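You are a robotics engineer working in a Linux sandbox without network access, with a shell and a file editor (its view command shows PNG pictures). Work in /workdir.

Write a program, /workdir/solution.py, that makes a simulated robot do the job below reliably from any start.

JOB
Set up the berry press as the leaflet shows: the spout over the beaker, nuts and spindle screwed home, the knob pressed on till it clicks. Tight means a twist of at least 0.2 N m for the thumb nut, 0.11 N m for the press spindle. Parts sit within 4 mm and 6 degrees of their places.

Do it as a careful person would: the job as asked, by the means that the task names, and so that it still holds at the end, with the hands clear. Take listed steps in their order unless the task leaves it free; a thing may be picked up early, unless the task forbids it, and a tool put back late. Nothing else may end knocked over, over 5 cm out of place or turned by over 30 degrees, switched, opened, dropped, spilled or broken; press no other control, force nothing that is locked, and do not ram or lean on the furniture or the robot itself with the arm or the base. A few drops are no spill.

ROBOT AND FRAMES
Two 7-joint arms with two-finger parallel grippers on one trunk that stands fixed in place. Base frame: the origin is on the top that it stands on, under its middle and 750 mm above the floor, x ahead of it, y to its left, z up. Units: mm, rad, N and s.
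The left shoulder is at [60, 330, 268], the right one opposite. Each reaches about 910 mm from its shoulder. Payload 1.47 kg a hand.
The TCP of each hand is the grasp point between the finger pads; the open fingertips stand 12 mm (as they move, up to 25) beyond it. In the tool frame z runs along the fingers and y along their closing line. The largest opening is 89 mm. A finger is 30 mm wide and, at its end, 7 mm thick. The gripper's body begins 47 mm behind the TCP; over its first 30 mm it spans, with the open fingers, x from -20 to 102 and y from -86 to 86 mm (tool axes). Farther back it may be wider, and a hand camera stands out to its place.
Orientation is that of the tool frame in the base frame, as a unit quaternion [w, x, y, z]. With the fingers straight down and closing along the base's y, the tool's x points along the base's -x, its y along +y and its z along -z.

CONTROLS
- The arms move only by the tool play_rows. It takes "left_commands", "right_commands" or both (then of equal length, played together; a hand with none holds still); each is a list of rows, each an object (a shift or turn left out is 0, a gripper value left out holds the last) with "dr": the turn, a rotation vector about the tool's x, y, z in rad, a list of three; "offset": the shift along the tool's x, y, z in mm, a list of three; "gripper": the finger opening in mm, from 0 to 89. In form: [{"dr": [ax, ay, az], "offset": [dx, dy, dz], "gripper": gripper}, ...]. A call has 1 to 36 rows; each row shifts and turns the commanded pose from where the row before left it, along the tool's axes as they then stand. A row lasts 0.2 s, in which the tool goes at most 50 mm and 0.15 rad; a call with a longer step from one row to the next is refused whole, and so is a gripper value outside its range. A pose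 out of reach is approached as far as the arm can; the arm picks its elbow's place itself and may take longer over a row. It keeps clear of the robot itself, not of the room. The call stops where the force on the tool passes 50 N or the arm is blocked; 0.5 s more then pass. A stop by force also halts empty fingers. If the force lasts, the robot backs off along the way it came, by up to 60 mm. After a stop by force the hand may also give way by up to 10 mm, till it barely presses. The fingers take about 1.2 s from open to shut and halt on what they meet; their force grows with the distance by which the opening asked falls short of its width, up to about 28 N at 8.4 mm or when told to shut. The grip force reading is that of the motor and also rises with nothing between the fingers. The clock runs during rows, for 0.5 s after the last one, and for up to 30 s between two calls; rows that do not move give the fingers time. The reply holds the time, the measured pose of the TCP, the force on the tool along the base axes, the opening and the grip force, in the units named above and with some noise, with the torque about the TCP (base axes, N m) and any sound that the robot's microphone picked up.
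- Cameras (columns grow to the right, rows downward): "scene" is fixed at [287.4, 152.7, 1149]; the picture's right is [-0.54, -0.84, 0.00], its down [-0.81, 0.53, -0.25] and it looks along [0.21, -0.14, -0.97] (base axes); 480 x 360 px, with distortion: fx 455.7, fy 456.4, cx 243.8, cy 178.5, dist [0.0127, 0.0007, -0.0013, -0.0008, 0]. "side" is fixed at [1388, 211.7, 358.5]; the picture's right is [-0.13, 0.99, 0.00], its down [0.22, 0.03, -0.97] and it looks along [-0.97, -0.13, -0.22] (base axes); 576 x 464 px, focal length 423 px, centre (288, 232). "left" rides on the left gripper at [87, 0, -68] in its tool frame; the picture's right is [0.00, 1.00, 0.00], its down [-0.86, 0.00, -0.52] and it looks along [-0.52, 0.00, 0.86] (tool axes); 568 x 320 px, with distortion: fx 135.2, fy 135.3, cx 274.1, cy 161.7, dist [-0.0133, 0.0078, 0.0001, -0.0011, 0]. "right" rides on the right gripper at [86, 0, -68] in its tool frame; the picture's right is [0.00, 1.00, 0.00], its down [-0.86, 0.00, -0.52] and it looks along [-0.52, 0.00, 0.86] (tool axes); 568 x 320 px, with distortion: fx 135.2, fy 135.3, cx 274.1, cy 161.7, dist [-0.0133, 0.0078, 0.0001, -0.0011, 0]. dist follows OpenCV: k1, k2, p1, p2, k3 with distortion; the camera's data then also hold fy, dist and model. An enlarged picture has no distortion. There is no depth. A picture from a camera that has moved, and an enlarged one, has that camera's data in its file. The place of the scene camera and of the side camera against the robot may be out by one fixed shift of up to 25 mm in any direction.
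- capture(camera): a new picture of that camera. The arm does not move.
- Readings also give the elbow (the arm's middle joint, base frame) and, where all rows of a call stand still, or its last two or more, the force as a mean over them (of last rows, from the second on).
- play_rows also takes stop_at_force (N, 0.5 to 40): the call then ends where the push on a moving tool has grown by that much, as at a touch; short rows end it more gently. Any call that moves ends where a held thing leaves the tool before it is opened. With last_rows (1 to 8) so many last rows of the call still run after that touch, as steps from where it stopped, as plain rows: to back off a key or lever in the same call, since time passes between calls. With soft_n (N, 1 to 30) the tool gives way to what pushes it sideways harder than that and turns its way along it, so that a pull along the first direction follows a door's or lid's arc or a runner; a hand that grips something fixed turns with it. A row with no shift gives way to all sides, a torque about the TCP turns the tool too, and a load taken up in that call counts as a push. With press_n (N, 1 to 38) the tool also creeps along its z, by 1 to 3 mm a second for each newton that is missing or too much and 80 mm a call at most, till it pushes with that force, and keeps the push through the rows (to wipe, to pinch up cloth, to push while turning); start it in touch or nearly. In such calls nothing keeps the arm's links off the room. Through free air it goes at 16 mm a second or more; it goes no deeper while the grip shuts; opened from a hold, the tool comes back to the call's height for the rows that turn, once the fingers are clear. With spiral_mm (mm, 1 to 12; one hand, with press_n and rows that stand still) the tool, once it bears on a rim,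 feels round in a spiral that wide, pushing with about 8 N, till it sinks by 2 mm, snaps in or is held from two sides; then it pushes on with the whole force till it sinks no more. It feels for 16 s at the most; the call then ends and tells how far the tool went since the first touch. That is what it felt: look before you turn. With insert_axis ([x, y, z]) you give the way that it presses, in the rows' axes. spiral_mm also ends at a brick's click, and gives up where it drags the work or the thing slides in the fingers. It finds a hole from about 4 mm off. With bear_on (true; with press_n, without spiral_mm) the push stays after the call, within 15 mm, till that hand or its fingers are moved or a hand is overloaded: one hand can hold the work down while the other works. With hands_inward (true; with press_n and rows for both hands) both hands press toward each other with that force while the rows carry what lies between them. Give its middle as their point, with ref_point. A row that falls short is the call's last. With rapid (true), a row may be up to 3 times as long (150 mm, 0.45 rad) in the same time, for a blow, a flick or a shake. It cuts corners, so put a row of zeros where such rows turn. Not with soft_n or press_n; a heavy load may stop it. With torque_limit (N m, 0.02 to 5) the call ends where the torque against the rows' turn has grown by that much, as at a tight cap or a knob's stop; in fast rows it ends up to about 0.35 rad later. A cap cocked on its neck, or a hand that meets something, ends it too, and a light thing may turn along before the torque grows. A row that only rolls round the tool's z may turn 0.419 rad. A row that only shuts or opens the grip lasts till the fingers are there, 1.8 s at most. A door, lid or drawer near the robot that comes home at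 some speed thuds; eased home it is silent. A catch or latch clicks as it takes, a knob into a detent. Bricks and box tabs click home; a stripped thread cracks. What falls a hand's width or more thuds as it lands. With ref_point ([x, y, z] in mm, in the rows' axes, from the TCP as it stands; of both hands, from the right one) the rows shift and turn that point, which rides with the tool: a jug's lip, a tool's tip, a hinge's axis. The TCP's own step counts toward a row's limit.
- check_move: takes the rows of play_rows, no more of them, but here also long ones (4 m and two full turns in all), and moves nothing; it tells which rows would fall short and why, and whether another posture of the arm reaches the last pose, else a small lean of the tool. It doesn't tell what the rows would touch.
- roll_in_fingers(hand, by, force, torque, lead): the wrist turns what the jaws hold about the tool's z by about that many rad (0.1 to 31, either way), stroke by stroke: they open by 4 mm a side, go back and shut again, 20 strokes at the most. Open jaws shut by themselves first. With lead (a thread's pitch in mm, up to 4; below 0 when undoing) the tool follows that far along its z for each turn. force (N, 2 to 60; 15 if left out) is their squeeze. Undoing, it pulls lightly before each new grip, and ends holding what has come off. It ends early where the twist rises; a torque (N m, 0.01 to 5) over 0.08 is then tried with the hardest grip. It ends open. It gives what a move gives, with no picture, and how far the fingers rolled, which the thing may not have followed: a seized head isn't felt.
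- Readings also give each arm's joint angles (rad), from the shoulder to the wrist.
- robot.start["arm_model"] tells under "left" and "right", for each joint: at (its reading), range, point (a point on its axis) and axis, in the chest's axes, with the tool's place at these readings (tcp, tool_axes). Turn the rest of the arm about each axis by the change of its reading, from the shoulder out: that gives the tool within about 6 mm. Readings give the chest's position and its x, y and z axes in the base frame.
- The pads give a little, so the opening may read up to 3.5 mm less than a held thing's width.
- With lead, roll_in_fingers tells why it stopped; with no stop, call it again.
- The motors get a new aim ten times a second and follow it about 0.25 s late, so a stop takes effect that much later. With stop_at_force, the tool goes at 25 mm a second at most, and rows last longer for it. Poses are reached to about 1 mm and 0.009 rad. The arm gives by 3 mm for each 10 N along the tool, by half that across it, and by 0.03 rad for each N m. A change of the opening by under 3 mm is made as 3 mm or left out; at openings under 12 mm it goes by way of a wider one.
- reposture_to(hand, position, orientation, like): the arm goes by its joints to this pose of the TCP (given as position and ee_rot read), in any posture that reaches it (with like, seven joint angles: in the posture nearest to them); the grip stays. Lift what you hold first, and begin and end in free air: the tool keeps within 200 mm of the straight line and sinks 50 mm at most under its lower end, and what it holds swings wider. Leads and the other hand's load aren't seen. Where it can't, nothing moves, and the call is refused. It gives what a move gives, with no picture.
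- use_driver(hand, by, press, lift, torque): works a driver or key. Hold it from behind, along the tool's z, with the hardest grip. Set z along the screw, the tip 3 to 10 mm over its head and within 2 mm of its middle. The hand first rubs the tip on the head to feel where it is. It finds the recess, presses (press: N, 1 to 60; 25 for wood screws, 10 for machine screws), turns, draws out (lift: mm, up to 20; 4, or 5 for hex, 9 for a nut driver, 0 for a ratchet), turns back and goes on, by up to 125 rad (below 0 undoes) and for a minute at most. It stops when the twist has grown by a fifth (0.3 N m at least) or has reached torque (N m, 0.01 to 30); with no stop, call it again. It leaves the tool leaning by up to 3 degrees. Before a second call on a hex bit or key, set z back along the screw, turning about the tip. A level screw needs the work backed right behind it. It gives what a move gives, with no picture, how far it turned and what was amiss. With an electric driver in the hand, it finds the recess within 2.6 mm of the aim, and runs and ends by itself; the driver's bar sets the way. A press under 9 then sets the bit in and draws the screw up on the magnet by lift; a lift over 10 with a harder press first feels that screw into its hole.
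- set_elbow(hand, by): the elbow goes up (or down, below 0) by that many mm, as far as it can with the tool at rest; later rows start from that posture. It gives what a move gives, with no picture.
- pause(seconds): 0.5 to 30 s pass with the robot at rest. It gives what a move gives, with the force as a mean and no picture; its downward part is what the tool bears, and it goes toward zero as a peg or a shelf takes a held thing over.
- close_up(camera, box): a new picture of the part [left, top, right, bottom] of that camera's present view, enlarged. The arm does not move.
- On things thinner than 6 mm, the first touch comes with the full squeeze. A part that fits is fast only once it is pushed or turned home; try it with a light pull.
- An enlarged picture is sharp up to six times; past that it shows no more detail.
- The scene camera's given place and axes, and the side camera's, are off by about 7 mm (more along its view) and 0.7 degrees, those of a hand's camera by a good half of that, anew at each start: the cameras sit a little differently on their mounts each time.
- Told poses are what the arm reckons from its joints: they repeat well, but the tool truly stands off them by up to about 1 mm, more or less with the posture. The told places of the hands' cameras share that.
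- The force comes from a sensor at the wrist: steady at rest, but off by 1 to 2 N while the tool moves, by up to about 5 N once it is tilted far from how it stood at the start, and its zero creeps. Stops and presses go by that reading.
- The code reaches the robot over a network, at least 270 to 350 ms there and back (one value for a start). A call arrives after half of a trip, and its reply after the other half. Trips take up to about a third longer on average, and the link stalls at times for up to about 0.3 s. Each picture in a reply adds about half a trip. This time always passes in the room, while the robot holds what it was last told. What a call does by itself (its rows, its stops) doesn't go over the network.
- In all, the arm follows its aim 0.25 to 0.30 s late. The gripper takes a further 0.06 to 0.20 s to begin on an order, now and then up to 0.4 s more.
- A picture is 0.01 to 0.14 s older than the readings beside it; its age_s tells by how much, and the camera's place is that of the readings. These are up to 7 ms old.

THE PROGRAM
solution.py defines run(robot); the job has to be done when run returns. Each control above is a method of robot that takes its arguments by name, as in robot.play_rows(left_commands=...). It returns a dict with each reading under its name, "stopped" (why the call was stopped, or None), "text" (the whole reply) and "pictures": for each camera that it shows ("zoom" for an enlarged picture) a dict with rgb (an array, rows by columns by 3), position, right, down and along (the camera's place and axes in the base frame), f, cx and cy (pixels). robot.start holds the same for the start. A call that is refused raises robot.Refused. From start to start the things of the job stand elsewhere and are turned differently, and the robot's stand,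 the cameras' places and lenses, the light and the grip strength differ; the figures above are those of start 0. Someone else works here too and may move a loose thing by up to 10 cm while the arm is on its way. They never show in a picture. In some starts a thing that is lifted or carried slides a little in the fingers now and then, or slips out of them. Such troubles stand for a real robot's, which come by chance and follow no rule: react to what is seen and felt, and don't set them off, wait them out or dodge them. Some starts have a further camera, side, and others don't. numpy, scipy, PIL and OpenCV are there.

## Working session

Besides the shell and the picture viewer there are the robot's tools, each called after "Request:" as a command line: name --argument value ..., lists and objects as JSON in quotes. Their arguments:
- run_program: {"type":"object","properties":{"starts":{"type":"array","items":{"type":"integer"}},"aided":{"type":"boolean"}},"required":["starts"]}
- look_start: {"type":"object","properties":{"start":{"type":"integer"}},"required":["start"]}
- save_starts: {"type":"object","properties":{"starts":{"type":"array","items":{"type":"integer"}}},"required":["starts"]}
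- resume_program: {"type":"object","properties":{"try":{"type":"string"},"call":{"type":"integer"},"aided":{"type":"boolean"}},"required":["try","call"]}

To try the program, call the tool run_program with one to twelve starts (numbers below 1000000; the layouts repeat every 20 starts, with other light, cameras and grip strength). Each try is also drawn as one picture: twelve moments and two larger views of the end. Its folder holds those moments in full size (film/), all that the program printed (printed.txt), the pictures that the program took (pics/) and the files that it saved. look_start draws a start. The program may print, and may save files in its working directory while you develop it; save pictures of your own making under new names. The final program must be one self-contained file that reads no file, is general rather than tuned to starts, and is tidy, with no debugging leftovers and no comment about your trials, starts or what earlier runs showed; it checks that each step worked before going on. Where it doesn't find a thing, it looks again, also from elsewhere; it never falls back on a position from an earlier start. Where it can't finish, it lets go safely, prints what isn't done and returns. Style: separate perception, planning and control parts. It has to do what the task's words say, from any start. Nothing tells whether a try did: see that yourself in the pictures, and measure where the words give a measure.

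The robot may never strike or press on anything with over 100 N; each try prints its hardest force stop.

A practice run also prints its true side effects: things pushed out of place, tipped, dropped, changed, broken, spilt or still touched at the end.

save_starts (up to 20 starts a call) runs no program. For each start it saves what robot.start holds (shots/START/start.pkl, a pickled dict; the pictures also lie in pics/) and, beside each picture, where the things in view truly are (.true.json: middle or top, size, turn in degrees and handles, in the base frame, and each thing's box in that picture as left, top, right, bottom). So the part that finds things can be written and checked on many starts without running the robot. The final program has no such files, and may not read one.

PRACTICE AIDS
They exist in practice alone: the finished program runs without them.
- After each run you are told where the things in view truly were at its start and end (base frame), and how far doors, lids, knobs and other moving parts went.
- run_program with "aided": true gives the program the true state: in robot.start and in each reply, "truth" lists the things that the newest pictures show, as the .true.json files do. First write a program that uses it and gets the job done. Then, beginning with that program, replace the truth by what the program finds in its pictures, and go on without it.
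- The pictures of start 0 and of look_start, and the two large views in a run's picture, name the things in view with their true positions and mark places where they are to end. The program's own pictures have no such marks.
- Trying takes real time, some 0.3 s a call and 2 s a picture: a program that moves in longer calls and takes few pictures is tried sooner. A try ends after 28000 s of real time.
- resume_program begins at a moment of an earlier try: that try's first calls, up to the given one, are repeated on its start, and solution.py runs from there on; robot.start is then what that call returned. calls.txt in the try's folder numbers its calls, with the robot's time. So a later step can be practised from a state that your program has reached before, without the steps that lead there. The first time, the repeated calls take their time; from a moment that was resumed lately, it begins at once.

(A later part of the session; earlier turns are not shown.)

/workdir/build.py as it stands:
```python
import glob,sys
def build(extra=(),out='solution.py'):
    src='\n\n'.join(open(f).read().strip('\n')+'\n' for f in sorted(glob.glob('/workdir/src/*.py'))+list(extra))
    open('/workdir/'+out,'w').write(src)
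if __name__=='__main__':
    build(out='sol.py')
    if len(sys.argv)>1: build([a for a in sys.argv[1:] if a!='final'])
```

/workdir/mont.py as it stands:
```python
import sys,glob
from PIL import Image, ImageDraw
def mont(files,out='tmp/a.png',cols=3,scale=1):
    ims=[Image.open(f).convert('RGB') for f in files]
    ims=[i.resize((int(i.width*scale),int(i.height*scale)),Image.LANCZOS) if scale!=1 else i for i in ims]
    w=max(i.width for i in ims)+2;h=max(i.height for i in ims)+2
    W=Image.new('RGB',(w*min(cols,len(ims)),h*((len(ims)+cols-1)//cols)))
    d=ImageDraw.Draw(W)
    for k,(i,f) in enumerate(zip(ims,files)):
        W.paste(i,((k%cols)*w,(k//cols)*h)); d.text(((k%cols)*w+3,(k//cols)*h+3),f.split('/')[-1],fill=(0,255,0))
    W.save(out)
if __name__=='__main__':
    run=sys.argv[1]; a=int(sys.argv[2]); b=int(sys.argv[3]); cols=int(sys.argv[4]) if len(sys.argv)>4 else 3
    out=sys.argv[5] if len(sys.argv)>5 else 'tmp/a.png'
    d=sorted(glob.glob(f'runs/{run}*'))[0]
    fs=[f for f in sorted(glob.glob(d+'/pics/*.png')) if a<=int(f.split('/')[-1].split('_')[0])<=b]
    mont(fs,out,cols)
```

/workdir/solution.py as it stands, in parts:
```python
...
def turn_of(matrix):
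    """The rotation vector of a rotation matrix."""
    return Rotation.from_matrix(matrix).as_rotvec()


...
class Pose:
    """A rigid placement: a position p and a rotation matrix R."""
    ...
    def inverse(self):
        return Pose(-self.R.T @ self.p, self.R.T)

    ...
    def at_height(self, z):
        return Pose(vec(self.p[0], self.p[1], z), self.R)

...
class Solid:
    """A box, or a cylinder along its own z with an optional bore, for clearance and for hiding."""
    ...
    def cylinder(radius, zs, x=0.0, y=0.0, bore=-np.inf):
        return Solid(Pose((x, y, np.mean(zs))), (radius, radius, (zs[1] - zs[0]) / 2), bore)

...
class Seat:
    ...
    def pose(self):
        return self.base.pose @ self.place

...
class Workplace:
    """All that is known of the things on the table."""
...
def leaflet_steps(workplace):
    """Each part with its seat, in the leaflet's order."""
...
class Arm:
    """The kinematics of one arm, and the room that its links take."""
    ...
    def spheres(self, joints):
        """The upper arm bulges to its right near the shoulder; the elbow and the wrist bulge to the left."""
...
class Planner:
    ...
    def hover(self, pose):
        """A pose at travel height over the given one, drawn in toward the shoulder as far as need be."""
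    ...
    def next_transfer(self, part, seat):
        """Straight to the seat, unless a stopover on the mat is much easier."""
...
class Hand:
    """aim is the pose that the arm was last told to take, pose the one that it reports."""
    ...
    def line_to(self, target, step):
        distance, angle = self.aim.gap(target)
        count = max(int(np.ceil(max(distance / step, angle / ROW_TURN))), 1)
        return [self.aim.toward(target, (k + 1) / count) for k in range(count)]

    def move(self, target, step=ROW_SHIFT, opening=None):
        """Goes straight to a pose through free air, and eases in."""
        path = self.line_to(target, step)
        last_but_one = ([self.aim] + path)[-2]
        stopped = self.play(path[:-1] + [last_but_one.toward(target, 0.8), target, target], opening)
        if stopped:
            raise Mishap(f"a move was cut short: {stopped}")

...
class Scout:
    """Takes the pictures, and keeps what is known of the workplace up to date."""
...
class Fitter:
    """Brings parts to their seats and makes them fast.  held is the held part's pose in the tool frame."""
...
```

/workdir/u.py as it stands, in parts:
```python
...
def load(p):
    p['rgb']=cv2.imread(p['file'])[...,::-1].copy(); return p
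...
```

Request:
run_program --starts '[43,44,47,48,49,50]' --aided true

```text
start 43: the program ran to its end; ended at 341 s after 179 calls; force stops 0; side effects: none; picture: runs/022_start43/film.png
truly, at the start (base frame, mm): juice beaker middle [355.0, -187.0, 32.0], turned -18.0 degrees; juice pan middle [271.0, -87.0, 24.0], turned -125.0 degrees; currant basket middle [168.0, -228.0, 42.0], turned 90.0 degrees; pressing plate middle [659.0, 61.0, 30.0], turned 23.0 degrees; cross beam middle [790.0, 207.0, 19.0], turned -146.0 degrees; thumb nut middle [503.0, -72.0, 20.0], turned -48.0 degrees; thumb nut middle [535.0, -23.0, 20.0], turned -160.0 degrees; press spindle middle [596.0, 133.0, 22.0], turned -79.0 degrees; star knob middle [473.0, -136.0, 25.0], turned 125.0 degrees; press leaflet middle [242.0, 262.0, 133.0], turned 45.0 degrees; press stand middle [414.0, 53.0, 101.0], turned 45.0 degrees; press work board middle [435.0, 32.0, 17.0], turned 45.0 degrees
truly, at the end (base frame, mm): juice beaker middle [463.0, 4.0, 44.0], turned -3.0 degrees; juice pan middle [407.0, 60.0, 84.0], turned 45.0 degrees; currant basket middle [168.0, -228.0, 42.0], turned 90.0 degrees; pressing plate middle [659.0, 61.0, 30.0], turned 23.0 degrees; cross beam middle [790.0, 207.0, 19.0], turned -146.0 degrees; thumb nut middle [503.0, -72.0, 20.0], turned -48.0 degrees; thumb nut middle [535.0, -23.0, 20.0], turned -160.0 degrees; press spindle middle [596.0, 133.0, 22.0], turned -79.0 degrees; star knob middle [473.0, -136.0, 25.0], turned 125.0 degrees
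t202  at[ 169.7 -226.2   10.4] w5/18 lean0 cost 0.0+0.0+0.2
  look basket s0.94 d[-0.7  0.2 -0. ] err[ 0.9  2.  -1.6] tilt0.1/0
basket: it isn't in the fingers
  RECOVER t 213.7 tcp [ 210.5 -215.5  290.1] w 0.0 was [ 169.  -226.    10.4]
  SEARCHED (array([ 169.9, -226.3,   10.3]), 'err[ 1.8  1.7 -1.7] tilt0.1/0') TRUE [([168.0, -228.0, 42.0], 0)]
> basket t221  at[ 169.9 -226.3   10.3] w5/18 lean0 cost 0.0+0.0+0.2
  look basket s0.95 d[-1.2 -0.  -0. ] err[ 0.6  1.7 -1.7] tilt0.1/0
basket: it isn't in the fingers
  RECOVER t 232.9 tcp [ 210.1 -215.4  288.9] w 0.0 was [ 168.7 -226.3   10.3]
  SEARCHED (array([ 169.6, -226.2,   10.2]), 'err[ 1.5  1.8 -1.8] tilt0.1/0') TRUE [([168.0, -228.0, 42.0], 0)]
> basket t240  at[ 169.6 -226.2   10.2] w5/18 lean0 cost 0.0+0.0+0.2
  look basket s0.94 d[-0.6  0.1  0.2] err[ 0.9  1.8 -1.6] tilt0.1/0
basket: it isn't in the fingers
  RECOVER t 252.2 tcp [ 210.4 -215.5  289.2] w 0.0 was [ 169.  -226.1   10.4]
  SEARCHED (array([ 169.4, -226.1,   10.4]), 'err[ 1.3  1.9 -1.6] tilt0.1/0') TRUE [([168.0, -228.0, 42.0], 0)]
> basket t260  at[ 169.4 -226.1   10.4] w5/18 lean0 cost 0.0+0.0+0.2
  look basket s0.94 d[-0.8 -0.1  0.1] err[ 0.5  1.8 -1.6] tilt0.1/0
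basket: it isn't in the fingers
  RECOVER t 271.8 tcp [ 210.  -215.2  290.2] w 0.0 was [ 168.6 -226.2   10.4]
  SEARCHED (array([ 169.6, -226.3,   10.4]), 'err[ 1.5  1.7 -1.6] tilt0.1/0') TRUE [([168.0, -228.0, 42.0], 0)]
> basket t280  at[ 169.6 -226.3   10.4] w5/18 lean0 cost 0.0+0.0+0.2
  look basket s0.94 d[-0.7  0.3 -0.1] err[ 0.8  2.  -1.8] tilt0.1/0
basket: it isn't in the fingers
  RECOVER t 291.7 tcp [ 210.1 -215.2  290.1] w 0.0 was [ 168.8 -226.    10.2]
  SEARCHED (array([ 169.8, -226.2,   10.2]), 'err[ 1.8  1.8 -1.8] tilt0.1/0') TRUE [([168.0, -228.0, 42.0], 0)]
> basket t299  at[ 169.8 -226.2   10.2] w5/18 lean0 cost 0.0+0.0+0.2
  look basket s0.94 d[-1.   0.2 -0. ] err[ 0.8  2.  -1.8] tilt0.1/0
basket: it isn't in the fingers
  RECOVER t 311.2 tcp [ 210.  -215.5  288.9] w 0.0 was [ 168.9 -226.    10.2]
  SEARCHED (array([ 169.7, -226.1,   10.2]), 'err[ 1.7  1.9 -1.8] tilt0.1/0') TRUE [([168.0, -228.0, 42.0], 0)]
> basket t319  at[ 169.7 -226.1   10.2] w5/18 lean0 cost 0.0+0.0+0.2
  look basket s0.94 d[-1.1  0.1  0. ] err[ 0.6  2.  -1.8] tilt0.1/0
basket: it isn't in the fingers
  RECOVER t 331.0 tcp [ 210.1 -215.1  289.4] w 0.0 was [ 168.7 -226.    10.2]
Stopped: basket: it isn't in the fingers
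Not done: basket, plate, beam, thumb nut, thumb nut, spindle, knob

start 44: the program ran to its end; ended at 333 s after 159 calls; force stops 0; side effects: none; picture: runs/022_start44/film.png
truly, at the start (base frame, mm): juice beaker middle [355.0, -216.0, 32.0], turned 55.0 degrees; juice pan middle [119.0, -124.0, 24.0], turned -144.0 degrees; currant basket middle [253.0, -30.0, 42.0], turned -39.0 degrees; pressing plate middle [552.0, 180.0, 30.0], turned 94.0 degrees; cross beam middle [583.0, 293.0, 19.0], turned 130.0 degrees; thumb nut middle [481.0, -96.0, 20.0], turned 148.0 degrees; thumb nut middle [708.0, 285.0, 20.0], turned 26.0 degrees; press spindle middle [603.0, 109.0, 22.0], turned 90.0 degrees; star knob middle [636.0, 355.0, 25.0], turned 163.0 degrees; press leaflet middle [249.0, 267.0, 133.0], turned 46.0 degrees; spinner lid middle [503.0, 649.0, 156.0], turned to -0.0 degrees (shut 0.0, open 100.0); spinner basket middle [499.0, 654.0, 80.0], turned to -0.0 degrees (shut 0.0, open 360.0); salad spinner middle [500.0, 667.0, 79.0], turned 45.0 degrees; press stand middle [414.0, 53.0, 101.0], turned 45.0 degrees; nutcracker lever middle [212.0, 732.0, 218.0], turned to 95.0 degrees (shut 95.0, open 0.0)
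truly, at the end (base frame, mm): juice beaker middle [464.0, 4.0, 44.0], turned 69.0 degrees; juice pan middle [119.0, -124.0, 24.0], turned -144.0 degrees; currant basket middle [253.0, -30.0, 42.0], turned -39.0 degrees; pressing plate middle [552.0, 180.0, 30.0], turned 94.0 degrees; cross beam middle [583.0, 293.0, 19.0], turned 130.0 degrees; thumb nut middle [481.0, -96.0, 20.0], turned 148.0 degrees; thumb nut middle [708.0, 285.0, 20.0], turned 26.0 degrees; press spindle middle [603.0, 109.0, 22.0], turned 90.0 degrees; star knob middle [636.0, 355.0, 25.0], turned 163.0 degrees
truly, parts that move: spinner lid turns from 0 (shut) to 100 (open) degrees: -0 at the start, -0 to -0 on the way, -0 at the end; spinner basket turns from 0 (shut) to 360 (open) degrees: -0 at the start, -0 to -0 on the way, -0 at the end; nutcracker lever turns from 95 (shut) to 0 (open) degrees: 95 at the start, 95 to 95 on the way, 95 at the end; coffee mill crank turns from 0 (shut) to 360 (open) degrees: -0 at the start, -0 to -0 on the way, -0 at the end
.8   10.6] w5/18 lean0 cost 0.0+0.5+3.0
  look pan s0.86 d[-0.2 -0.5 -0.1] err[-0.7  0.8 -1.5] y-0.8 tilt0.1/0
pan: it isn't in the fingers
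  RECOVER t 190.1 tcp [ 161.8 -183.2  307.3] w 0.0 was [ 126.9 -135.4   10.5]
  SEARCHED (array([ 126.8, -134.8,   10.5]), 'err[-0.9  1.4 -1.5] y-0.6 tilt0.1/0') TRUE [([119.0, -124.0, 24.0], 0)]
> pan t199  at[ 126.8 -134.8   10.5] w5/18 lean0 cost 0.0+0.5+3.0
  look pan s0.86 d[ 0.2 -0.8  0.1] err[-0.6  0.7 -1.4] y-0.7 tilt0.1/0
pan: it isn't in the fingers
  RECOVER t 212.2 tcp [ 161.4 -183.7  308.5] w 0.0 was [ 127.  -135.6   10.6]
  SEARCHED (array([ 126.9, -134.7,   10.6]), 'err[-0.8  1.4 -1.4] y-0.1 tilt0.1/0') TRUE [([119.0, -124.0, 24.0], 0)]
> pan t221  at[ 126.9 -134.7   10.6] w5/18 lean0 cost 0.0+0.5+3.0
  look pan s0.85 d[-0.2 -1.1 -0.1] err[-0.9  0.4 -1.5] y-0.8 tilt0.1/0
pan: it isn't in the fingers
  RECOVER t 234.5 tcp [ 162.3 -183.3  306.9] w 0.0 was [ 126.7 -135.8   10.5]
  SEARCHED (array([ 127.1, -135.1,   10.5]), 'err[-0.6  1.1 -1.5] y-0.5 tilt0.1/0') TRUE [([119.0, -124.0, 24.0], 0)]
> pan t243  at[ 127.1 -135.1   10.5] w5/18 lean0 cost 0.0+0.5+3.0
  look pan s0.86 d[-0.2 -0.3 -0.1] err[-0.8  0.9 -1.6] y-0.6 tilt0.2/0
pan: it isn't in the fingers
  RECOVER t 256.8 tcp [ 161.8 -183.5  307.9] w 0.0 was [ 126.8 -135.3   10.4]
  SEARCHED (array([ 127.3, -134.8,   10.4]), 'err[-0.3  1.5 -1.6] y-1.0 tilt0.2/0') TRUE [([119.0, -124.0, 24.0], 0)]
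> pan t266  at[ 127.3 -134.8   10.4] w5/18 lean0 cost 0.0+0.5+3.0
  look pan s0.86 d[-0.4 -0.6 -0.1] err[-0.8  0.8 -1.6] y-0.5 tilt0.2/0
pan: it isn't in the fingers
  RECOVER t 278.9 tcp [ 161.8 -183.1  308.5] w 0.0 was [ 126.9 -135.4   10.3]
  SEARCHED (array([ 127. , -135. ,   10.3]), 'err[-0.7  1.1 -1.6] y-0.2 tilt0.2/0') TRUE [([119.0, -124.0, 24.0], 0)]
> pan t288  at[ 127.  -135.    10.3] w5/18 lean0 cost 0.0+0.5+3.0
  look pan s0.86 d[-0.2 -0.   0.1] err[-0.9  1.1 -1.5] y-0.7 tilt0.3/0
pan: it isn't in the fingers
  RECOVER t 301.2 tcp [ 161.9 -183.1  307. ] w 0.0 was [ 126.8 -135.1   10.4]
  SEARCHED (array([ 127. , -134.7,   10.4]), 'err[-0.7  1.4 -1.5] y-0.2 tilt0.2/0') TRUE [([119.0, -124.0, 24.0], 0)]
> pan t310  at[ 127.  -134.7   10.4] w5/18 lean0 cost 0.0+0.5+3.0
  look pan s0.86 d[-0.4 -0.7 -0.2] err[-1.   0.8 -1.7] y-0.8 tilt0.3/0
pan: it isn't in the fingers
  RECOVER t 323.6 tcp [ 161.7 -183.1  305.8] w 0.0 was [ 126.6 -135.4   10.2]
Stopped: pan: it isn't in the fingers
Not done: pan, basket, plate, beam, thumb nut, thumb nut, spindle, knob

start 47: the program ran to its end; ended at 955 s after 428 calls; force stops 0; side effects: none; picture: runs/022_start47/film.png
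truly, at the start (base frame, mm): juice beaker middle [579.0, -47.0, 32.0], turned -151.0 degrees; juice pan middle [136.0, -158.0, 24.0], turned 128.0 degrees; currant basket middle [270.0, -290.0, 42.0], turned -148.0 degrees; pressing plate middle [795.0, 171.0, 30.0], turned 65.0 degrees; cross beam middle [537.0, 320.0, 19.0], turned 134.0 degrees; thumb nut middle [544.0, 210.0, 20.0], turned -9.0 degrees; thumb nut middle [689.0, 69.0, 20.0], turned 65.0 degrees; press spindle middle [571.0, 171.0, 22.0], turned 57.0 degrees; star knob middle [664.0, 312.0, 25.0], turned 109.0 degrees; press leaflet middle [226.0, 242.0, 133.0], turned 46.0 degrees; press stand middle [414.0, 53.0, 101.0], turned 45.0 degrees; press work board middle [435.0, 32.0, 17.0], turned 45.0 degrees
truly, at the end (base frame, mm): juice beaker middle [461.0, 4.0, 44.0], turned -166.0 degrees; juice pan middle [404.0, 61.0, 84.0], turned 47.0 degrees; currant basket middle [393.0, 71.0, 106.0], turned -90.0 degrees; pressing plate middle [394.0, 71.0, 136.0], turned 34.0 degrees; cross beam middle [395.0, 72.0, 169.0], turned -135.0 degrees; thumb nut middle [457.0, 134.0, 184.0], turned -70.0 degrees; thumb nut middle [332.0, 9.0, 184.0], turned 62.0 degrees; press spindle middle [395.0, 72.0, 193.0], turned 173.0 degrees; star knob middle [395.0, 73.0, 235.0], turned 74.0 degrees; press stand middle [412.0, 54.0, 101.0], turned 45.0 degrees; press work board middle [434.0, 32.0, 17.0], turned 45.0 degrees; press leaflet middle [226.0, 241.0, 133.0], turned 46.0 degrees
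truly, parts that move: coffee mill crank turns from 0 (shut) to 360 (open) degrees: -0 at the start, -0 to -0 on the way, -0 at the end; spinner lid turns from 0 (shut) to 100 (open) degrees: -0 at the start, -0 to -0 on the way, -0 at the end; spinner basket turns from 0 (shut) to 360 (open) degrees: -0 at the start, -0 to -0 on the way, -0 at the end

   roll 0.03 z239.4 F[ 5.7 -2.5 -0.2] T0.03 w21.6 
   roll 0.03 z239.4 F[ 5.6 -2.4 -0.3] T0.03 w21.6 
   roll 0.04 z239.3 F[ 5.5 -2.4 -0.1] T0.03 w21.6 
   roll 0.03 z239.3 F[ 5.1 -2.4 -0.3] T0.03 w21.6 
   roll 0.03 z239.3 F[ 5.1 -2.3 -0.5] T0.03 w21.6 
   roll 0.04 z239.3 F[ 5.3 -2.4 -0.3] T0.03 w21.6 
   roll 0.04 z239.3 F[ 5.4 -2.5 -0.3] T0.02 w21.6 
   roll 0.03 z239.2 F[ 5.8 -2.9 -0.3] T0.03 w21.6 
   roll 0.04 z239.2 F[ 6.3 -3.3 -0.3] T0.02 w21.6 
   roll 0.03 z239.2 F[ 5.5 -2.5 -0.4] T0.02 w21.6 
   roll 0.03 z239.2 F[ 5.6 -2.4 -0.2] T0.03 w21.6 
   roll 0.03 z239.1 F[ 5.9 -2.9 -0.4] T0.03 w21.6 
   roll 0.03 z239.1 F[ 6.1 -3.  -0.2] T0.03 w21.6 
   roll 0.04 z239.1 F[ 5.8 -3.1 -0.2] T0.03 w21.6 
   roll 3.86 z236.6 F[ 1.  -3.2 -0.2] T0.02 w21.6 
   roll 5.18 z233.6 F[-2.6 -1.6  0. ] T0.02 w21.6 
   roll 5.17 z229.8 F[-1.5 -1.5 -0.4] T0.02 w21.6 
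   roll 3.98 z227.7 F[ 1.  -0.3 -0.1] T-0.11 w21.6 the amount asked; th
   roll 0.03 z228.7 F[ 4.1 -1.3 -0.4] T0.11 w21.6 
   roll 0.04 z228.7 F[ 3.  -2.3 -0.1] T0.13 w21.6 
   roll 0.03 z228.6 F[ 3.2 -1.  -0.3] T0.15 w21.6 
   roll 0.03 z228.6 F[ 3.6 -0.8 -0.3] T0.17 w21.6 
   roll 0.03 z228.5 F[ 3.8 -1.3 -0.3] T0.19 w21.6 
   roll 0.01 z228.5 F[ 4.2 -1.2 -0.4] T0.19 w21.6 
  real 1694s
spindle: in place
> knob t883  at[664.  312.7  12.1] w52/67 lean0 cost 0.0+0.8+0.2
  look knob s0.39 d[-0.2 -0.9  0.1] err[ 0.9 -0.2  0.2] y-0.5 tilt0.0/0
  look knob s0.45 d[ 0.8 -0.4  1.1] err[ 1.7 -0.6  1.3] y0.3 tilt0.1/0
  hand s0.53 d[0.  0.  0.4] [ 0.   0.1 -0.2] err[ 1.7 -1.2  1.5] y-0.5 tilt0.3/0
  seat d[-1.9  1.1 -0. ] -0.27
  SPIRAL d[ 0.9 -1.3 -9.6] 3s stopped in row 3 (left hand): it sank and bears again, or is held from two sides; the commanded pose is now the measured one
  lower True d[ 1.4 -1.1  1. ] F[ 0.7 -0.8  2.1] w52.0
  look knob s0.50 d[-0.5 -0.1  0.1] err[ 0.2 -0.6  0.7] y0.6 tilt0.0/0
   press z 297.9 [-0.2  0.1  0.1]
   press z 297.9 [-0.   0.1 -0. ]
   press z 272.0 [-0.1  0.1  0.5]
   press z 272.0 [0.  0.4 2.1]
   press z 271.9 [-1.3  1.1  5.8]
   press z 271.9 [-2.   1.4  7.5]
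   press z 271.8 [-1.5  0.8 10.1]
   press z 271.8 [-3.8  3.  12.6]
   press z 271.8 [-3.2  2.4 15.3]
   press z 271.8 [-4.   2.9 16.9]
   press z 271.7 [-5.1  3.9 20.3]
   press z 271.7 [-5.8  4.2 21.7]
   press z 271.6 [-7.1  4.9 25.4]
   press z 271.6 [-7.5  5.9 27.2]
   press z 271.6 [-8.9  6.8 30.5]
   press z 271.6 [-9.6  7.1 32.1]
   press z 297.6 [ 0.   0.  -0.4]
Stopped: knob: it doesn't click
Not done: knob

start 48: the program ran to its end; ended at 398 s after 200 calls; force stops 0; side effects: none; picture: runs/022_start48/film.png
truly, at the start (base frame, mm): juice beaker middle [173.0, -124.0, 32.0], turned -58.0 degrees; juice pan middle [269.0, -35.0, 24.0], turned 45.0 degrees; currant basket middle [342.0, -240.0, 42.0], turned 14.0 degrees; pressing plate middle [767.0, 146.0, 30.0], turned 142.0 degrees; cross beam middle [564.0, 336.0, 19.0], turned -47.0 degrees; thumb nut middle [617.0, 202.0, 20.0], turned 158.0 degrees; thumb nut middle [699.0, 352.0, 20.0], turned 116.0 degrees; press spindle middle [482.0, -67.0, 22.0], turned -53.0 degrees; star knob middle [612.0, -12.0, 25.0], turned 80.0 degrees; press leaflet middle [250.0, 267.0, 133.0], turned 47.0 degrees; press stand middle [449.0, 88.0, 101.0], turned 45.0 degrees; press work board middle [470.0, 67.0, 17.0], turned 45.0 degrees
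truly, at the end (base frame, mm): juice beaker middle [173.0, -124.0, 32.0], turned -58.0 degrees; juice pan middle [269.0, -35.0, 24.0], turned 45.0 degrees; currant basket middle [342.0, -240.0, 42.0], turned 14.0 degrees; pressing plate middle [767.0, 146.0, 30.0], turned 142.0 degrees; cross beam middle [564.0, 336.0, 19.0], turned -47.0 degrees; thumb nut middle [617.0, 202.0, 20.0], turned 158.0 degrees; thumb nut middle [699.0, 352.0, 20.0], turned 116.0 degrees; press spindle middle [482.0, -67.0, 22.0], turned -53.0 degrees; star knob middle [612.0, -12.0, 25.0], turned 80.0 degrees
truly, parts that move: coffee mill crank turns from 0 (shut) to 360 (open) degrees: -0 at the start, -0 to -0 on the way, -0 at the end
 t 199.5 tcp [ 172.4 -124.4  268.9] w 0.0 was [ 172.6 -124.1   11.4]
survey missing: [] stand [431.3 104.9   0. ] block [169.8  66.3  11.9] mount [ 2.1 -2.6  3.7] t 219.2
  SEARCHED (array([ 172.7, -124.4,   11.8]), 'err[-0.3 -0.4 -0.2] tilt0.0/0') TRUE [([173.0, -124.0, 32.0], 0)]
> beaker t219  at[ 172.7 -124.4   11.8] w45/60 lean0 cost 0.0+0.1+1.1
  look beaker s0.77 d[-0.   0.  -0.4] err[-0.3 -0.4 -0.6] tilt0.1/0
beaker: it isn't in the fingers
  RECOVER t 236.9 tcp [ 172.1 -124.4  267.7] w 0.0 was [ 172.7 -124.4   11.4]
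survey missing: [] stand [431.3 104.9   0. ] block [169.6  65.9  11.8] mount [ 2.1 -2.6  3.7] t 256.0
  SEARCHED (array([ 172.6, -124.7,   11.8]), 'err[-0.5 -0.7 -0.2] tilt0.0/0') TRUE [([173.0, -124.0, 32.0], 0)]
> beaker t256  at[ 172.6 -124.7   11.8] w45/60 lean0 cost 0.0+0.1+1.1
  look beaker s0.77 d[ 0.2  0.6 -0.4] err[-0.2 -0.1 -0.6] tilt0.1/0
beaker: it isn't in the fingers
  RECOVER t 273.9 tcp [ 172.3 -124.5  267.6] w 0.0 was [ 172.8 -124.1   11.4]
survey missing: [] stand [431.3 104.9   0. ] block [169.7  66.1  11.6] mount [ 2.1 -2.6  3.7] t 293.2
  SEARCHED (array([ 172.4, -124.5,   11.8]), 'err[-0.6 -0.5 -0.2] tilt0.0/0') TRUE [([173.0, -124.0, 32.0], 0)]
> beaker t293  at[ 172.4 -124.5   11.8] w45/60 lean0 cost 0.0+0.1+1.1
  look beaker s0.78 d[ 0.4  0.2 -0.4] err[-0.2 -0.3 -0.6] tilt0.1/0
beaker: it isn't in the fingers
  RECOVER t 310.8 tcp [ 172.7 -124.3  270.8] w 0.0 was [ 172.9 -124.3   11.4]
survey missing: [] stand [431.3 104.9   0. ] block [169.5  66.1  11.9] mount [ 2.1 -2.6  3.7] t 330.3
  SEARCHED (array([ 172.5, -124.3,   11.8]), 'err[-0.5 -0.3 -0.2] tilt0.0/0') TRUE [([173.0, -124.0, 32.0], 0)]
> beaker t330  at[ 172.5 -124.3   11.8] w45/60 lean0 cost 0.0+0.1+1.1
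  look beaker s0.76 d[ 0.3 -0.  -0.4] err[-0.1 -0.4 -0.6] tilt0.0/0
beaker: it isn't in the fingers
  RECOVER t 347.9 tcp [ 172.9 -124.3  270.2] w 0.0 was [ 172.9 -124.4   11.4]
survey missing: [] stand [431.3 104.9   0. ] block [169.8  66.1  12. ] mount [ 2.1 -2.6  3.7] t 368.8
  SEARCHED (array([ 172.7, -124.5,   11.8]), 'err[-0.3 -0.5 -0.2] tilt0.0/0') TRUE [([173.0, -124.0, 32.0], 0)]
> beaker t369  at[ 172.7 -124.5   11.8] w45/60 lean0 cost 0.0+0.1+1.1
  look beaker s0.77 d[ 0.4  0.1 -0.5] err[ 0.  -0.3 -0.7] tilt0.1/0
beaker: it isn't in the fingers
  RECOVER t 387.4 tcp [ 172.8 -124.1  268.1] w 0.0 was [ 173.  -124.3   11.3]
Stopped: beaker: it isn't in the fingers
Not done: beaker, pan, basket, plate, beam, thumb nut, thumb nut, spindle, knob

start 49: the program ran to its end; ended at 247 s after 137 calls; force stops 0; side effects: none; picture: runs/022_start49/film.png
truly, at the start (base frame, mm): juice beaker middle [177.0, -190.0, 32.0], turned -138.0 degrees; juice pan middle [233.0, -71.0, 24.0], turned 45.0 degrees; currant basket middle [226.0, -293.0, 42.0], turned 149.0 degrees; pressing plate middle [715.0, 293.0, 30.0], turned 92.0 degrees; cross beam middle [590.0, 272.0, 19.0], turned 135.0 degrees; thumb nut middle [718.0, 82.0, 20.0], turned -81.0 degrees; thumb nut middle [529.0, 236.0, 20.0], turned -94.0 degrees; press spindle middle [602.0, -29.0, 22.0], turned -47.0 degrees; star knob middle [614.0, 363.0, 25.0], turned 88.0 degrees; press leaflet middle [226.0, 242.0, 133.0], turned 46.0 degrees; press stand middle [414.0, 53.0, 101.0], turned 45.0 degrees; press work board middle [435.0, 32.0, 17.0], turned 45.0 degrees; spinner lid middle [503.0, 649.0, 156.0], turned to -0.0 degrees (shut 0.0, open 100.0)
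truly, at the end (base frame, mm): juice beaker middle [177.0, -190.0, 32.0], turned -138.0 degrees; juice pan middle [233.0, -71.0, 24.0], turned 45.0 degrees; currant basket middle [226.0, -293.0, 42.0], turned 149.0 degrees; pressing plate middle [715.0, 293.0, 30.0], turned 92.0 degrees; cross beam middle [590.0, 272.0, 19.0], turned 135.0 degrees; thumb nut middle [718.0, 82.0, 20.0], turned -81.0 degrees; thumb nut middle [529.0, 236.0, 20.0], turned -94.0 degrees; press spindle middle [602.0, -29.0, 22.0], turned -47.0 degrees; star knob middle [614.0, 363.0, 25.0], turned 88.0 degrees
truly, parts that move: spinner lid turns from 0 (shut) to 100 (open) degrees: -0 at the start, -0 to -0 on the way, -0 at the end
.8   11.1] w45/60 lean0 cost 0.0+0.1+1.1
  look beaker s0.83 d[-0.6  0.5 -0.2] err[-0.3 -0.3 -1.1] tilt0.2/0
beaker: it isn't in the fingers
  RECOVER t 120.8 tcp [ 174.2 -178.4  327. ] w 0.0 was [ 176.7 -190.2   10.9]
  SEARCHED (array([ 177.2, -190.9,   10.8]), 'err[ 0.2 -1.  -1.2] tilt0.2/0') TRUE [([177.0, -190.0, 32.0], 0)]
> beaker t129  at[ 177.2 -190.9   10.8] w45/60 lean0 cost 0.0+0.1+1.1
  look beaker s0.84 d[-0.4  0.6 -0.2] err[-0.1 -0.4 -1.3] tilt0.3/0
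beaker: it isn't in the fingers
  RECOVER t 140.2 tcp [ 174.6 -178.5  326.9] w 0.0 was [ 176.8 -190.3   10.7]
  SEARCHED (array([ 177.1, -190.7,   10.6]), 'err[ 0.1 -0.7 -1.4] tilt0.3/0') TRUE [([177.0, -190.0, 32.0], 0)]
> beaker t148  at[ 177.1 -190.7   10.6] w45/60 lean0 cost 0.0+0.1+1.1
  look beaker s0.84 d[-0.6  0.3 -0.1] err[-0.4 -0.4 -1.5] tilt0.3/0
beaker: it isn't in the fingers
  RECOVER t 159.6 tcp [ 174.4 -178.4  326.9] w 0.0 was [ 176.5 -190.3   10.5]
  SEARCHED (array([ 177. , -190.7,   10.5]), 'err[ 0.1 -0.8 -1.5] tilt0.3/0') TRUE [([177.0, -190.0, 32.0], 0)]
> beaker t168  at[ 177.  -190.7   10.5] w45/60 lean0 cost 0.0+0.1+1.1
  look beaker s0.84 d[-0.6  0.5 -0.1] err[-0.5 -0.3 -1.6] tilt0.3/0
beaker: it isn't in the fingers
  RECOVER t 179.4 tcp [ 173.9 -179.1  326.3] w 0.0 was [ 176.4 -190.2   10.4]
  SEARCHED (array([ 177.1, -190.7,   10.4]), 'err[ 0.2 -0.8 -1.6] tilt0.3/0') TRUE [([177.0, -190.0, 32.0], 0)]
> beaker t188  at[ 177.1 -190.7   10.4] w45/60 lean0 cost 0.0+0.1+1.1
  look beaker s0.83 d[-0.6  0.7 -0. ] err[-0.5 -0.  -1.7] tilt0.4/0
beaker: it isn't in the fingers
  RECOVER t 198.8 tcp [ 173.6 -178.4  327. ] w 0.0 was [ 176.5 -189.9   10.3]
  SEARCHED (array([ 177.3, -190.6,   10.3]), 'err[ 0.4 -0.8 -1.7] tilt0.4/0') TRUE [([177.0, -190.0, 32.0], 0)]
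> beaker t207  at[ 177.3 -190.6   10.3] w45/60 lean0 cost 0.0+0.1+1.1
  look beaker s0.83 d[-0.5  0.4  0.1] err[-0.1 -0.4 -1.6] tilt0.4/0
beaker: it isn't in the fingers
  RECOVER t 218.3 tcp [ 174.5 -180.   328.8] w 0.0 was [ 176.8 -190.3   10.4]
  SEARCHED (array([ 177. , -190.9,   10.3]), 'err[ 0.1 -1.  -1.7] tilt0.4/0') TRUE [([177.0, -190.0, 32.0], 0)]
> beaker t226  at[ 177.  -190.9   10.3] w45/60 lean0 cost 0.0+0.1+1.1
  look beaker s0.84 d[-0.2  0.6 -0. ] err[-0.1 -0.4 -1.7] tilt0.4/0
beaker: it isn't in the fingers
  RECOVER t 237.5 tcp [ 174.5 -178.2  326.1] w 0.0 was [ 176.8 -190.3   10.3]
Stopped: beaker: it isn't in the fingers
Not done: beaker, pan, basket, plate, beam, thumb nut, thumb nut, spindle, knob

start 50: the program ran to its end; ended at 264 s after 136 calls; force stops 0; side effects: none; picture: runs/022_start50/film.png
truly, at the start (base frame, mm): juice beaker middle [148.0, -185.0, 32.0], turned 3.0 degrees; juice pan middle [233.0, -71.0, 24.0], turned 45.0 degrees; currant basket middle [235.0, -320.0, 42.0], turned -101.0 degrees; pressing plate middle [776.0, 176.0, 30.0], turned -114.0 degrees; cross beam middle [635.0, 327.0, 19.0], turned 11.0 degrees; thumb nut middle [584.0, 132.0, 20.0], turned -60.0 degrees; thumb nut middle [547.0, 220.0, 20.0], turned -105.0 degrees; press spindle middle [691.0, 114.0, 22.0], turned -83.0 degrees; star knob middle [561.0, -60.0, 25.0], turned 121.0 degrees; press leaflet middle [240.0, 256.0, 133.0], turned 46.0 degrees; press stand middle [414.0, 53.0, 101.0], turned 45.0 degrees; press work board middle [435.0, 32.0, 17.0], turned 45.0 degrees
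truly, at the end (base frame, mm): juice beaker middle [148.0, -185.0, 32.0], turned 3.0 degrees; juice pan middle [233.0, -71.0, 24.0], turned 45.0 degrees; currant basket middle [235.0, -320.0, 42.0], turned -101.0 degrees; pressing plate middle [776.0, 176.0, 30.0], turned -114.0 degrees; cross beam middle [635.0, 327.0, 19.0], turned 11.0 degrees; thumb nut middle [584.0, 132.0, 20.0], turned -60.0 degrees; thumb nut middle [547.0, 220.0, 20.0], turned -105.0 degrees; press spindle middle [691.0, 114.0, 22.0], turned -83.0 degrees; star knob middle [561.0, -60.0, 25.0], turned 121.0 degrees
truly, parts that move: coffee mill crank turns from 0 (shut) to 360 (open) degrees: -0 at the start, -0 to -0 on the way, -0 at the end
.8   10.7] w45/60 lean0 cost 0.0+0.5+1.1
  look beaker s0.90 d[-0.4  0.4 -0.2] err[-0.2  1.5 -1.5] tilt0.2/0
beaker: it isn't in the fingers
  RECOVER t 127.9 tcp [ 145.6 -167.3  326.7] w 0.0 was [ 147.7 -183.5   10.5]
  SEARCHED (array([ 148.2, -183.9,   10.4]), 'err[ 0.3  1.1 -1.6] tilt0.2/0') TRUE [([148.0, -185.0, 32.0], 0)]
> beaker t136  at[ 148.2 -183.9   10.4] w45/60 lean0 cost 0.0+0.5+1.1
  look beaker s0.88 d[-0.7  0.6  0.1] err[-0.4  1.6 -1.6] tilt0.2/0
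beaker: it isn't in the fingers
  RECOVER t 148.7 tcp [ 145.5 -167.7  326.4] w 0.0 was [ 147.6 -183.3   10.4]
  SEARCHED (array([ 148.2, -183.9,   10.3]), 'err[ 0.2  1.  -1.7] tilt0.2/0') TRUE [([148.0, -185.0, 32.0], 0)]
> beaker t157  at[ 148.2 -183.9   10.3] w45/60 lean0 cost 0.0+0.5+1.1
  look beaker s0.89 d[-0.8  0.3 -0. ] err[-0.6  1.3 -1.7] tilt0.3/0
beaker: it isn't in the fingers
  RECOVER t 169.4 tcp [ 145.1 -166.9  326.1] w 0.0 was [ 147.4 -183.6   10.3]
  SEARCHED (array([ 148.2, -183.8,   10.1]), 'err[ 0.2  1.1 -1.9] tilt0.3/0') TRUE [([148.0, -185.0, 32.0], 0)]
> beaker t178  at[ 148.2 -183.8   10.1] w45/60 lean0 cost 0.0+0.5+1.1
  look beaker s0.89 d[-0.8  0.8  0.2] err[-0.5  1.9 -1.7] tilt0.3/0
beaker: it isn't in the fingers
  RECOVER t 190.4 tcp [ 145.1 -167.7  327.7] w 0.0 was [ 147.4 -183.    10.3]
  SEARCHED (array([ 148.3, -183.6,   10.1]), 'err[ 0.3  1.3 -1.9] tilt0.3/0') TRUE [([148.0, -185.0, 32.0], 0)]
> beaker t199  at[ 148.3 -183.6   10.1] w45/60 lean0 cost 0.0+0.5+1.1
  look beaker s0.89 d[-0.8  0.4  0.2] err[-0.5  1.7 -1.7] tilt0.3/0
beaker: it isn't in the fingers
  RECOVER t 211.5 tcp [ 145.  -167.   326.3] w 0.0 was [ 147.5 -183.2   10.3]
  SEARCHED (array([ 148.4, -183.8,   10.2]), 'err[ 0.5  1.1 -1.8] tilt0.3/0') TRUE [([148.0, -185.0, 32.0], 0)]
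> beaker t220  at[ 148.4 -183.8   10.2] w45/60 lean0 cost 0.0+0.5+1.1
  look beaker s0.89 d[-1.   0.5  0.1] err[-0.5  1.5 -1.7] tilt0.3/0
beaker: it isn't in the fingers
  RECOVER t 232.8 tcp [ 145.3 -167.3  326.5] w 0.0 was [ 147.5 -183.4   10.3]
  SEARCHED (array([ 148.5, -183.7,   10.1]), 'err[ 0.5  1.2 -1.9] tilt0.3/0') TRUE [([148.0, -185.0, 32.0], 0)]
> beaker t242  at[ 148.5 -183.7   10.1] w45/60 lean0 cost 0.0+0.5+1.1
  look beaker s0.88 d[-1.   0.5  0.1] err[-0.5  1.7 -1.7] tilt0.3/0
beaker: it isn't in the fingers
  RECOVER t 253.7 tcp [ 144.6 -167.1  326.6] w 0.0 was [ 147.5 -183.2   10.3]
Stopped: beaker: it isn't in the fingers
Not done: beaker, pan, basket, plate, beam, thumb nut, thumb nut, spindle, knob
```

```bash
cd /workdir && ls runs | tail -7 && head -12 runs/022_start49/printed.txt | cut -c1-160 && sed -n '18,36p' runs/022_start49/calls.txt | cut -c1-200 | tr '\n' ';' && ls runs/022_start49/film | tr '\n' ' '
```

```text
021_start12
022_start43
022_start44
022_start47
022_start48
022_start49
022_start50
survey missing: [] stand [396.7  69.7   0. ] block [169.5  64.7  12.1] mount [-2.8  1.7  5. ] t 35.4
> beaker t35  at[ 177.  -191.2   11.7] w45/60 lean0 cost 0.0+0.1+1.1
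  look beaker s0.83 d[-0.4  0.7 -0.2] err[-0.4 -0.6 -0.5] tilt0.1/0
beaker: it isn't in the fingers
  RECOVER t 81.4 tcp [ 183.7 -182.3  314.7] w 0.0 was [ 176.6 -190.6   11.5]
  SEARCHED (array([ 177. , -190.9,   11.4]), 'err[ 0.  -0.9 -0.6] tilt0.1/0') TRUE [([177.0, -190.0, 32.0], 0)]
> beaker t90  at[ 177.  -190.9   11.4] w45/60 lean0 cost 0.0+0.1+1.1
  look beaker s0.84 d[-0.3  0.6 -0.3] err[-0.3 -0.4 -0.8] tilt0.2/0
beaker: it isn't in the fingers
  RECOVER t 101.5 tcp [ 174.5 -178.8  328. ] w 0.0 was [ 176.7 -190.3   11.2]
  SEARCHED (array([ 177.3, -190.8,   11.1]), 'err[ 0.3 -0.8 -0.9] tilt0.2/0') TRUE [([177.0, -190.0, 32.0], 0)]
> beaker t110  at[ 177.3 -190.8   11.1] w45/60 lean0 cost 0.0+0.1+1.1
18 35.7 s close_up;19 36.2 s close_up;20 71.4 s play_rows;21 73.0 s play_rows;22 74.4 s play_rows;23 74.7 s close_up;24 76.0 s play_rows;25 79.6 s play_rows;26 81.4 s play_rows;27 83.5 s play_rows;28 85.7 s play_rows;29 87.4 s play_rows;30 89.8 s reposture_to;31 90.1 s close_up;32 92.3 s play_rows;33 93.3 s play_rows;34 94.3 s play_rows;35 94.6 s close_up;36 95.8 s play_rows;00_0s.png 01_16s.png 02_35s.png 03_73s.png 04_91s.png 05_106s.png 06_127s.png 07_142s.png 08_168s.png 09_188s.png 10_223s.png 11_247s.png 
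```

View /workdir/runs/022_start49/film.png

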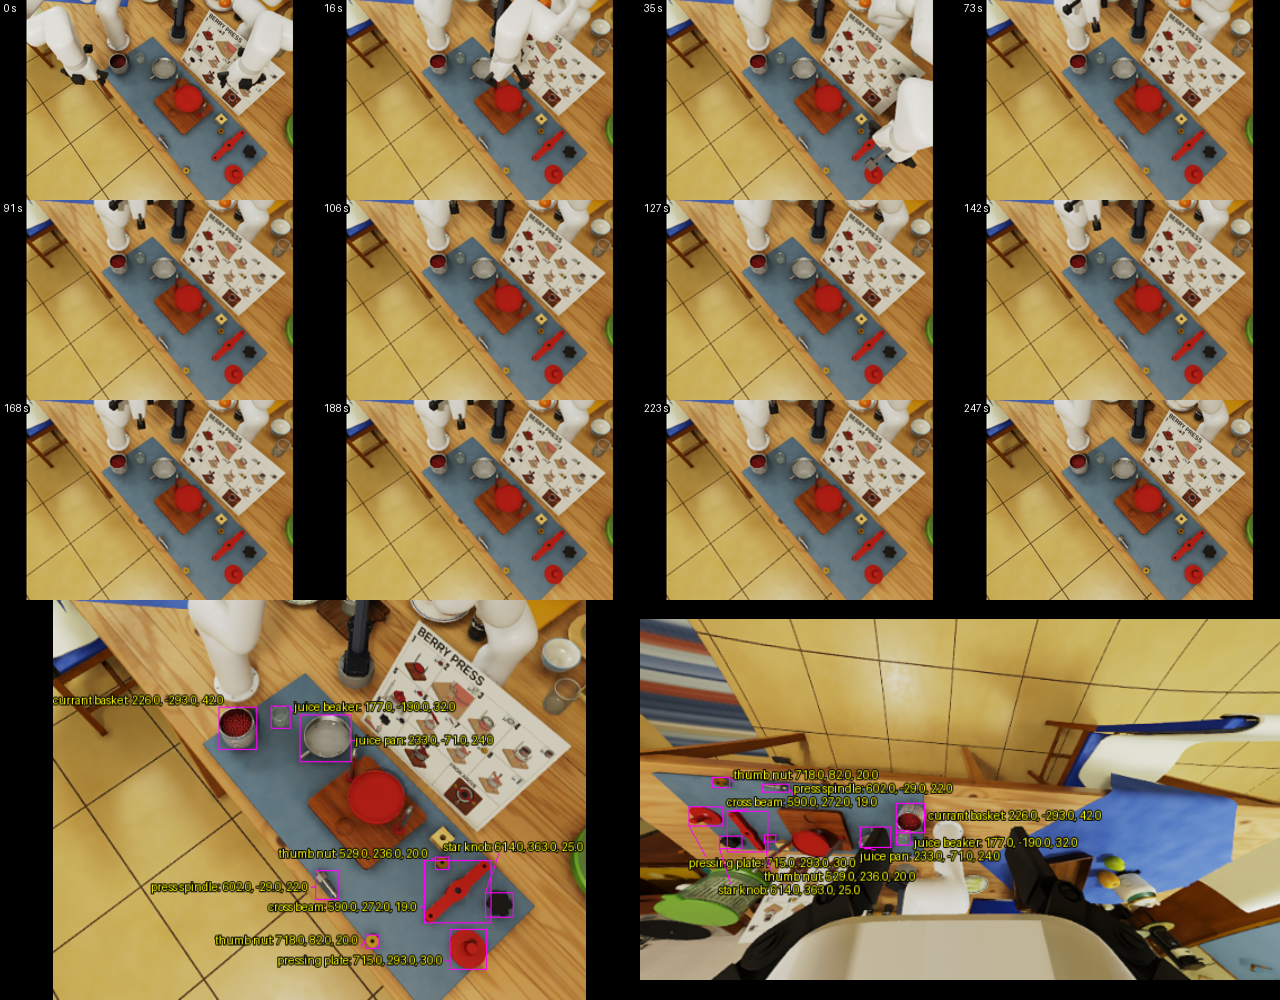

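```bash
cd /workdir && for s in 43 44 47 48 49 50; do echo $s $(stat -c %y runs/022_start$s/solution.py runs/022_start$s/state0.pkl runs/022_start$s/printed.txt | cut -c12-19); done
cat > x_res.py <<'E'
import pickle,time,glob
np.set_printoptions(precision=2, suppress=True, linewidth=200)
def resumed(robot,run,n):
    i=int(run.split('start')[1]); s0=pickle.load(open(f'/workdir/shots/{i if glob.glob(f"/workdir/shots/{i}") else i%20}/start.pkl','rb'))
    r=robot.start if 'left_position' in robot.start else robot.pause(seconds=0.5)
    robot.start={**s0,**{k:v for k,v in r.items() if k!='pictures'}}
    s=pickle.load(open(f'/workdir/runs/{run}/state{n}.pkl','rb'))
    W,H=Workplace(),Hand(robot,'left'); H.camera_places=[Pose(*s['cam'])]*20
    for t,(p,f) in zip([W.stand,W.block]+W.parts,s['things']): t.pose=p and Pose(*p); t.fitted=f
    chest=Pose(s0['chest position'],np.array(s0['chest axes']).T)
    B=Arm(s0['arm_model']['right'],chest); q=np.array(r['right_joint angles'])
    W.robot_solids=[Solid.cylinder(r,(z-r,z+r),x,y) for x,y,z,r in B.spheres(q)[:5]]+[Solid.cylinder(63,(0,320),60,-330),Solid.cylinder(35,(0,1200),25,0),Solid.cylinder(60,(0,120),25,0)]
    P=Planner(Arm(s0['arm_model']['left'],chest),W); S=Scout(H,P); S.mount=Pose(*s['mount'])
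    return W,H,P,S,Fitter(H,P,S)
def rows_to(H,*poses):
    path=[H.aim,*poses]; st=[a.inverse()@b for a,b in zip(path,path[1:])]
    return [{"offset":s.p.tolist(),"dr":turn_of(s.R).tolist()} for s in st]
def quat(R):
    x,y,z,w=Rotation.from_matrix(R).as_quat().tolist(); return [w,x,y,z]
E
cat > x_exp.py <<'E'
def run(robot):
    W,H,P,S,F=resumed(robot,'022_start49',0)
    print('right',robot.start['right_position'],robot.start['right_joint angles'],robot.start['right_elbow'])
    part,seat=leaflet_steps(W)[0]; t=P.next_transfer(part,seat); v=t.pick
    print('hover',v.hover.p,np.degrees(v.hover.yaw),v.joints,'now',H.pose.p,H.joints)
    try: robot.reposture_to(hand='left',position=v.hover.p.tolist(),orientation=quat(v.hover.R),like=v.joints.tolist()); print('ok'); H.aim=v.hover
    except robot.Refused as e: print('REFUSED',e)
    print(robot.check_move(left_commands=rows_to(H,v.hover,v.pose.at_height(200),v.pose))['text'][-900:])
    H.move(v.hover)
    r=robot.play_rows(left_commands=rows_to(H,*H.line_to(v.pose.at_height(150),40))); print(r['text'][-1200:]); print([k for k in r])
E
python3 build.py x_res.py x_exp.py
```

```text
43 17:52:55 17:55:23 18:01:32
44 17:52:53 17:55:27 18:01:15
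47 17:53:15 17:55:37 18:23:38
48 17:52:55 17:55:29 18:02:27
49 17:53:13 17:55:36 17:59:20
50 17:52:55 17:55:31 17:59:31
```

Request:
resume_program --try "022_start49" --call 19

```text
start 49: the program ran to its end; ended at 43 s after 4 calls; force stops 0; side effects: none; picture: runs/023_start49/film.png
truly, at the start (base frame, mm): juice beaker middle [177.0, -190.0, 32.0], turned -138.0 degrees; juice pan middle [233.0, -71.0, 24.0], turned 45.0 degrees; currant basket middle [226.0, -293.0, 42.0], turned 149.0 degrees; pressing plate middle [715.0, 293.0, 30.0], turned 92.0 degrees; cross beam middle [590.0, 272.0, 19.0], turned 135.0 degrees; thumb nut middle [718.0, 82.0, 20.0], turned -81.0 degrees; thumb nut middle [529.0, 236.0, 20.0], turned -94.0 degrees; press spindle middle [602.0, -29.0, 22.0], turned -47.0 degrees; star knob middle [614.0, 363.0, 25.0], turned 88.0 degrees; press leaflet middle [226.0, 242.0, 133.0], turned 46.0 degrees; press stand middle [414.0, 53.0, 101.0], turned 45.0 degrees; press work board middle [435.0, 32.0, 17.0], turned 45.0 degrees; spinner lid middle [503.0, 649.0, 156.0], turned to -0.0 degrees (shut 0.0, open 100.0)
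truly, at the end (base frame, mm): juice beaker middle [177.0, -190.0, 32.0], turned -138.0 degrees; juice pan middle [233.0, -71.0, 24.0], turned 45.0 degrees; currant basket middle [226.0, -293.0, 42.0], turned 149.0 degrees; pressing plate middle [715.0, 293.0, 30.0], turned 92.0 degrees; cross beam middle [590.0, 272.0, 19.0], turned 135.0 degrees; thumb nut middle [718.0, 82.0, 20.0], turned -81.0 degrees; thumb nut middle [529.0, 236.0, 20.0], turned -94.0 degrees; press spindle middle [602.0, -29.0, 22.0], turned -47.0 degrees; star knob middle [614.0, 363.0, 25.0], turned 88.0 degrees; press stand middle [414.0, 53.0, 101.0], turned 45.0 degrees
truly, parts that move: spinner lid turns from 0 (shut) to 100 (open) degrees: -0 at the start, -0 to -0 on the way, -0 at the end
right [329.6, -560.0, 420.2] [-0.675, -0.368, -0.023, 1.854, -0.009, 1.655, 0.005] [15.0, -295.9, 559.8]
hover [ 177.   -191.26  330.  ] -75.00001555886487 [1.35 0.2  0.   1.51 0.   1.44 0.04] now [648.3 230.7 330.7] [ 0.17  0.45 -0.01  1.14  0.01  1.54 -0.61]
REFUSED it found no way there; nothing moved
left hand would fall short: row 1, 2, 3 (row 1: the arm would meet the other arm; short by 12.0 mm and 0.017 rad; another posture of the arm reaches the last pose)
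time_s: 43.0
left_position: [182.2, -181.2, 326.9]
left_ee_rot: [0.001, 0.795, -0.607, 0.001]
left_ft_force: [0.1, 0.0, 0.3]
left_ft_torque: [0.0, 0.02, 0.0]
left_gripper_width: 88.9
left_finger_force: 0.1
left_joint angles: [0.822, 0.19, 0.581, 1.559, -0.105, 1.424, 0.106]
left_elbow: [106.1, 238.0, 546.9]
left hand out of reach, approached as far as the arm can: row 1 (row 1: the arm would meet the other arm; short by 33.0 mm and 0.0 rad)
right_position: [329.8, -559.9, 420.2]
right_ee_rot: [0.001, 0.939, -0.344, 0.001]
right_ft_force: [0.1, 0.0, 0.2]
right_ft_torque: [0.0, 0.01, 0.0]
right_gripper_width: 88.9
right_finger_force: 0.1
right_joint angles: [-0.674, -0.368, -0.023, 1.854, -0.009, 1.655, 0.005]
right_elbow: [15.1, -296.1, 560.1]
left joints allow a turn about the tool's z of: [0.524, 0.0]
chest position: [-0.1, 0.1, 268.0]
chest axes: [[1.0, 0.0, 0.0], [0.0, 1.0, 0.0], [0.0, 0.0, 1.0]]
['stopped', 'text', 'time_s', 'left_position', 'left_ee_rot', 'left_ft_force', 'left_ft_torque', 'left_gripper_width', 'left_finger_force', 'left_joint angles', 'left_elbow', 'left hand out of reach, approached as far as the arm can', 'right_position', 'right_ee_rot', 'right_ft_force', 'right_ft_torque', 'right_gripper_width', 'right_finger_force', 'right_joint angles', 'right_elbow', "left joints allow a turn about the tool's z of", 'chest position', 'chest axes', 'pictures']
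```

```bash
cd /workdir && python3 -c "
from mont import mont
import glob
fs=[f for i in (0,3,8,9,14,17) for f in glob.glob(f'shots/{i}/pics/000_side.png')][:2]+[f'shots/{i}/pics/000_right.png' for i in (0,8)]
print(fs); mont(fs,cols=2)"; python3 - <<'E'
import json,glob
seen={}
for f in glob.glob('/workdir/shots/*/pics/000_*.true.json'):
    for t in json.load(open(f))['things']:
        if t['centre'][1]<-340 or t['centre'][0]<60: seen.setdefault(t['name'],set()).add((tuple(t['centre']),tuple(t.get('size',()))))
for k,v in seen.items(): print(k,list(v)[:3])
E
```

```text
['shots/0/pics/000_side.png', 'shots/3/pics/000_side.png', 'shots/0/pics/000_right.png', 'shots/8/pics/000_right.png']
```

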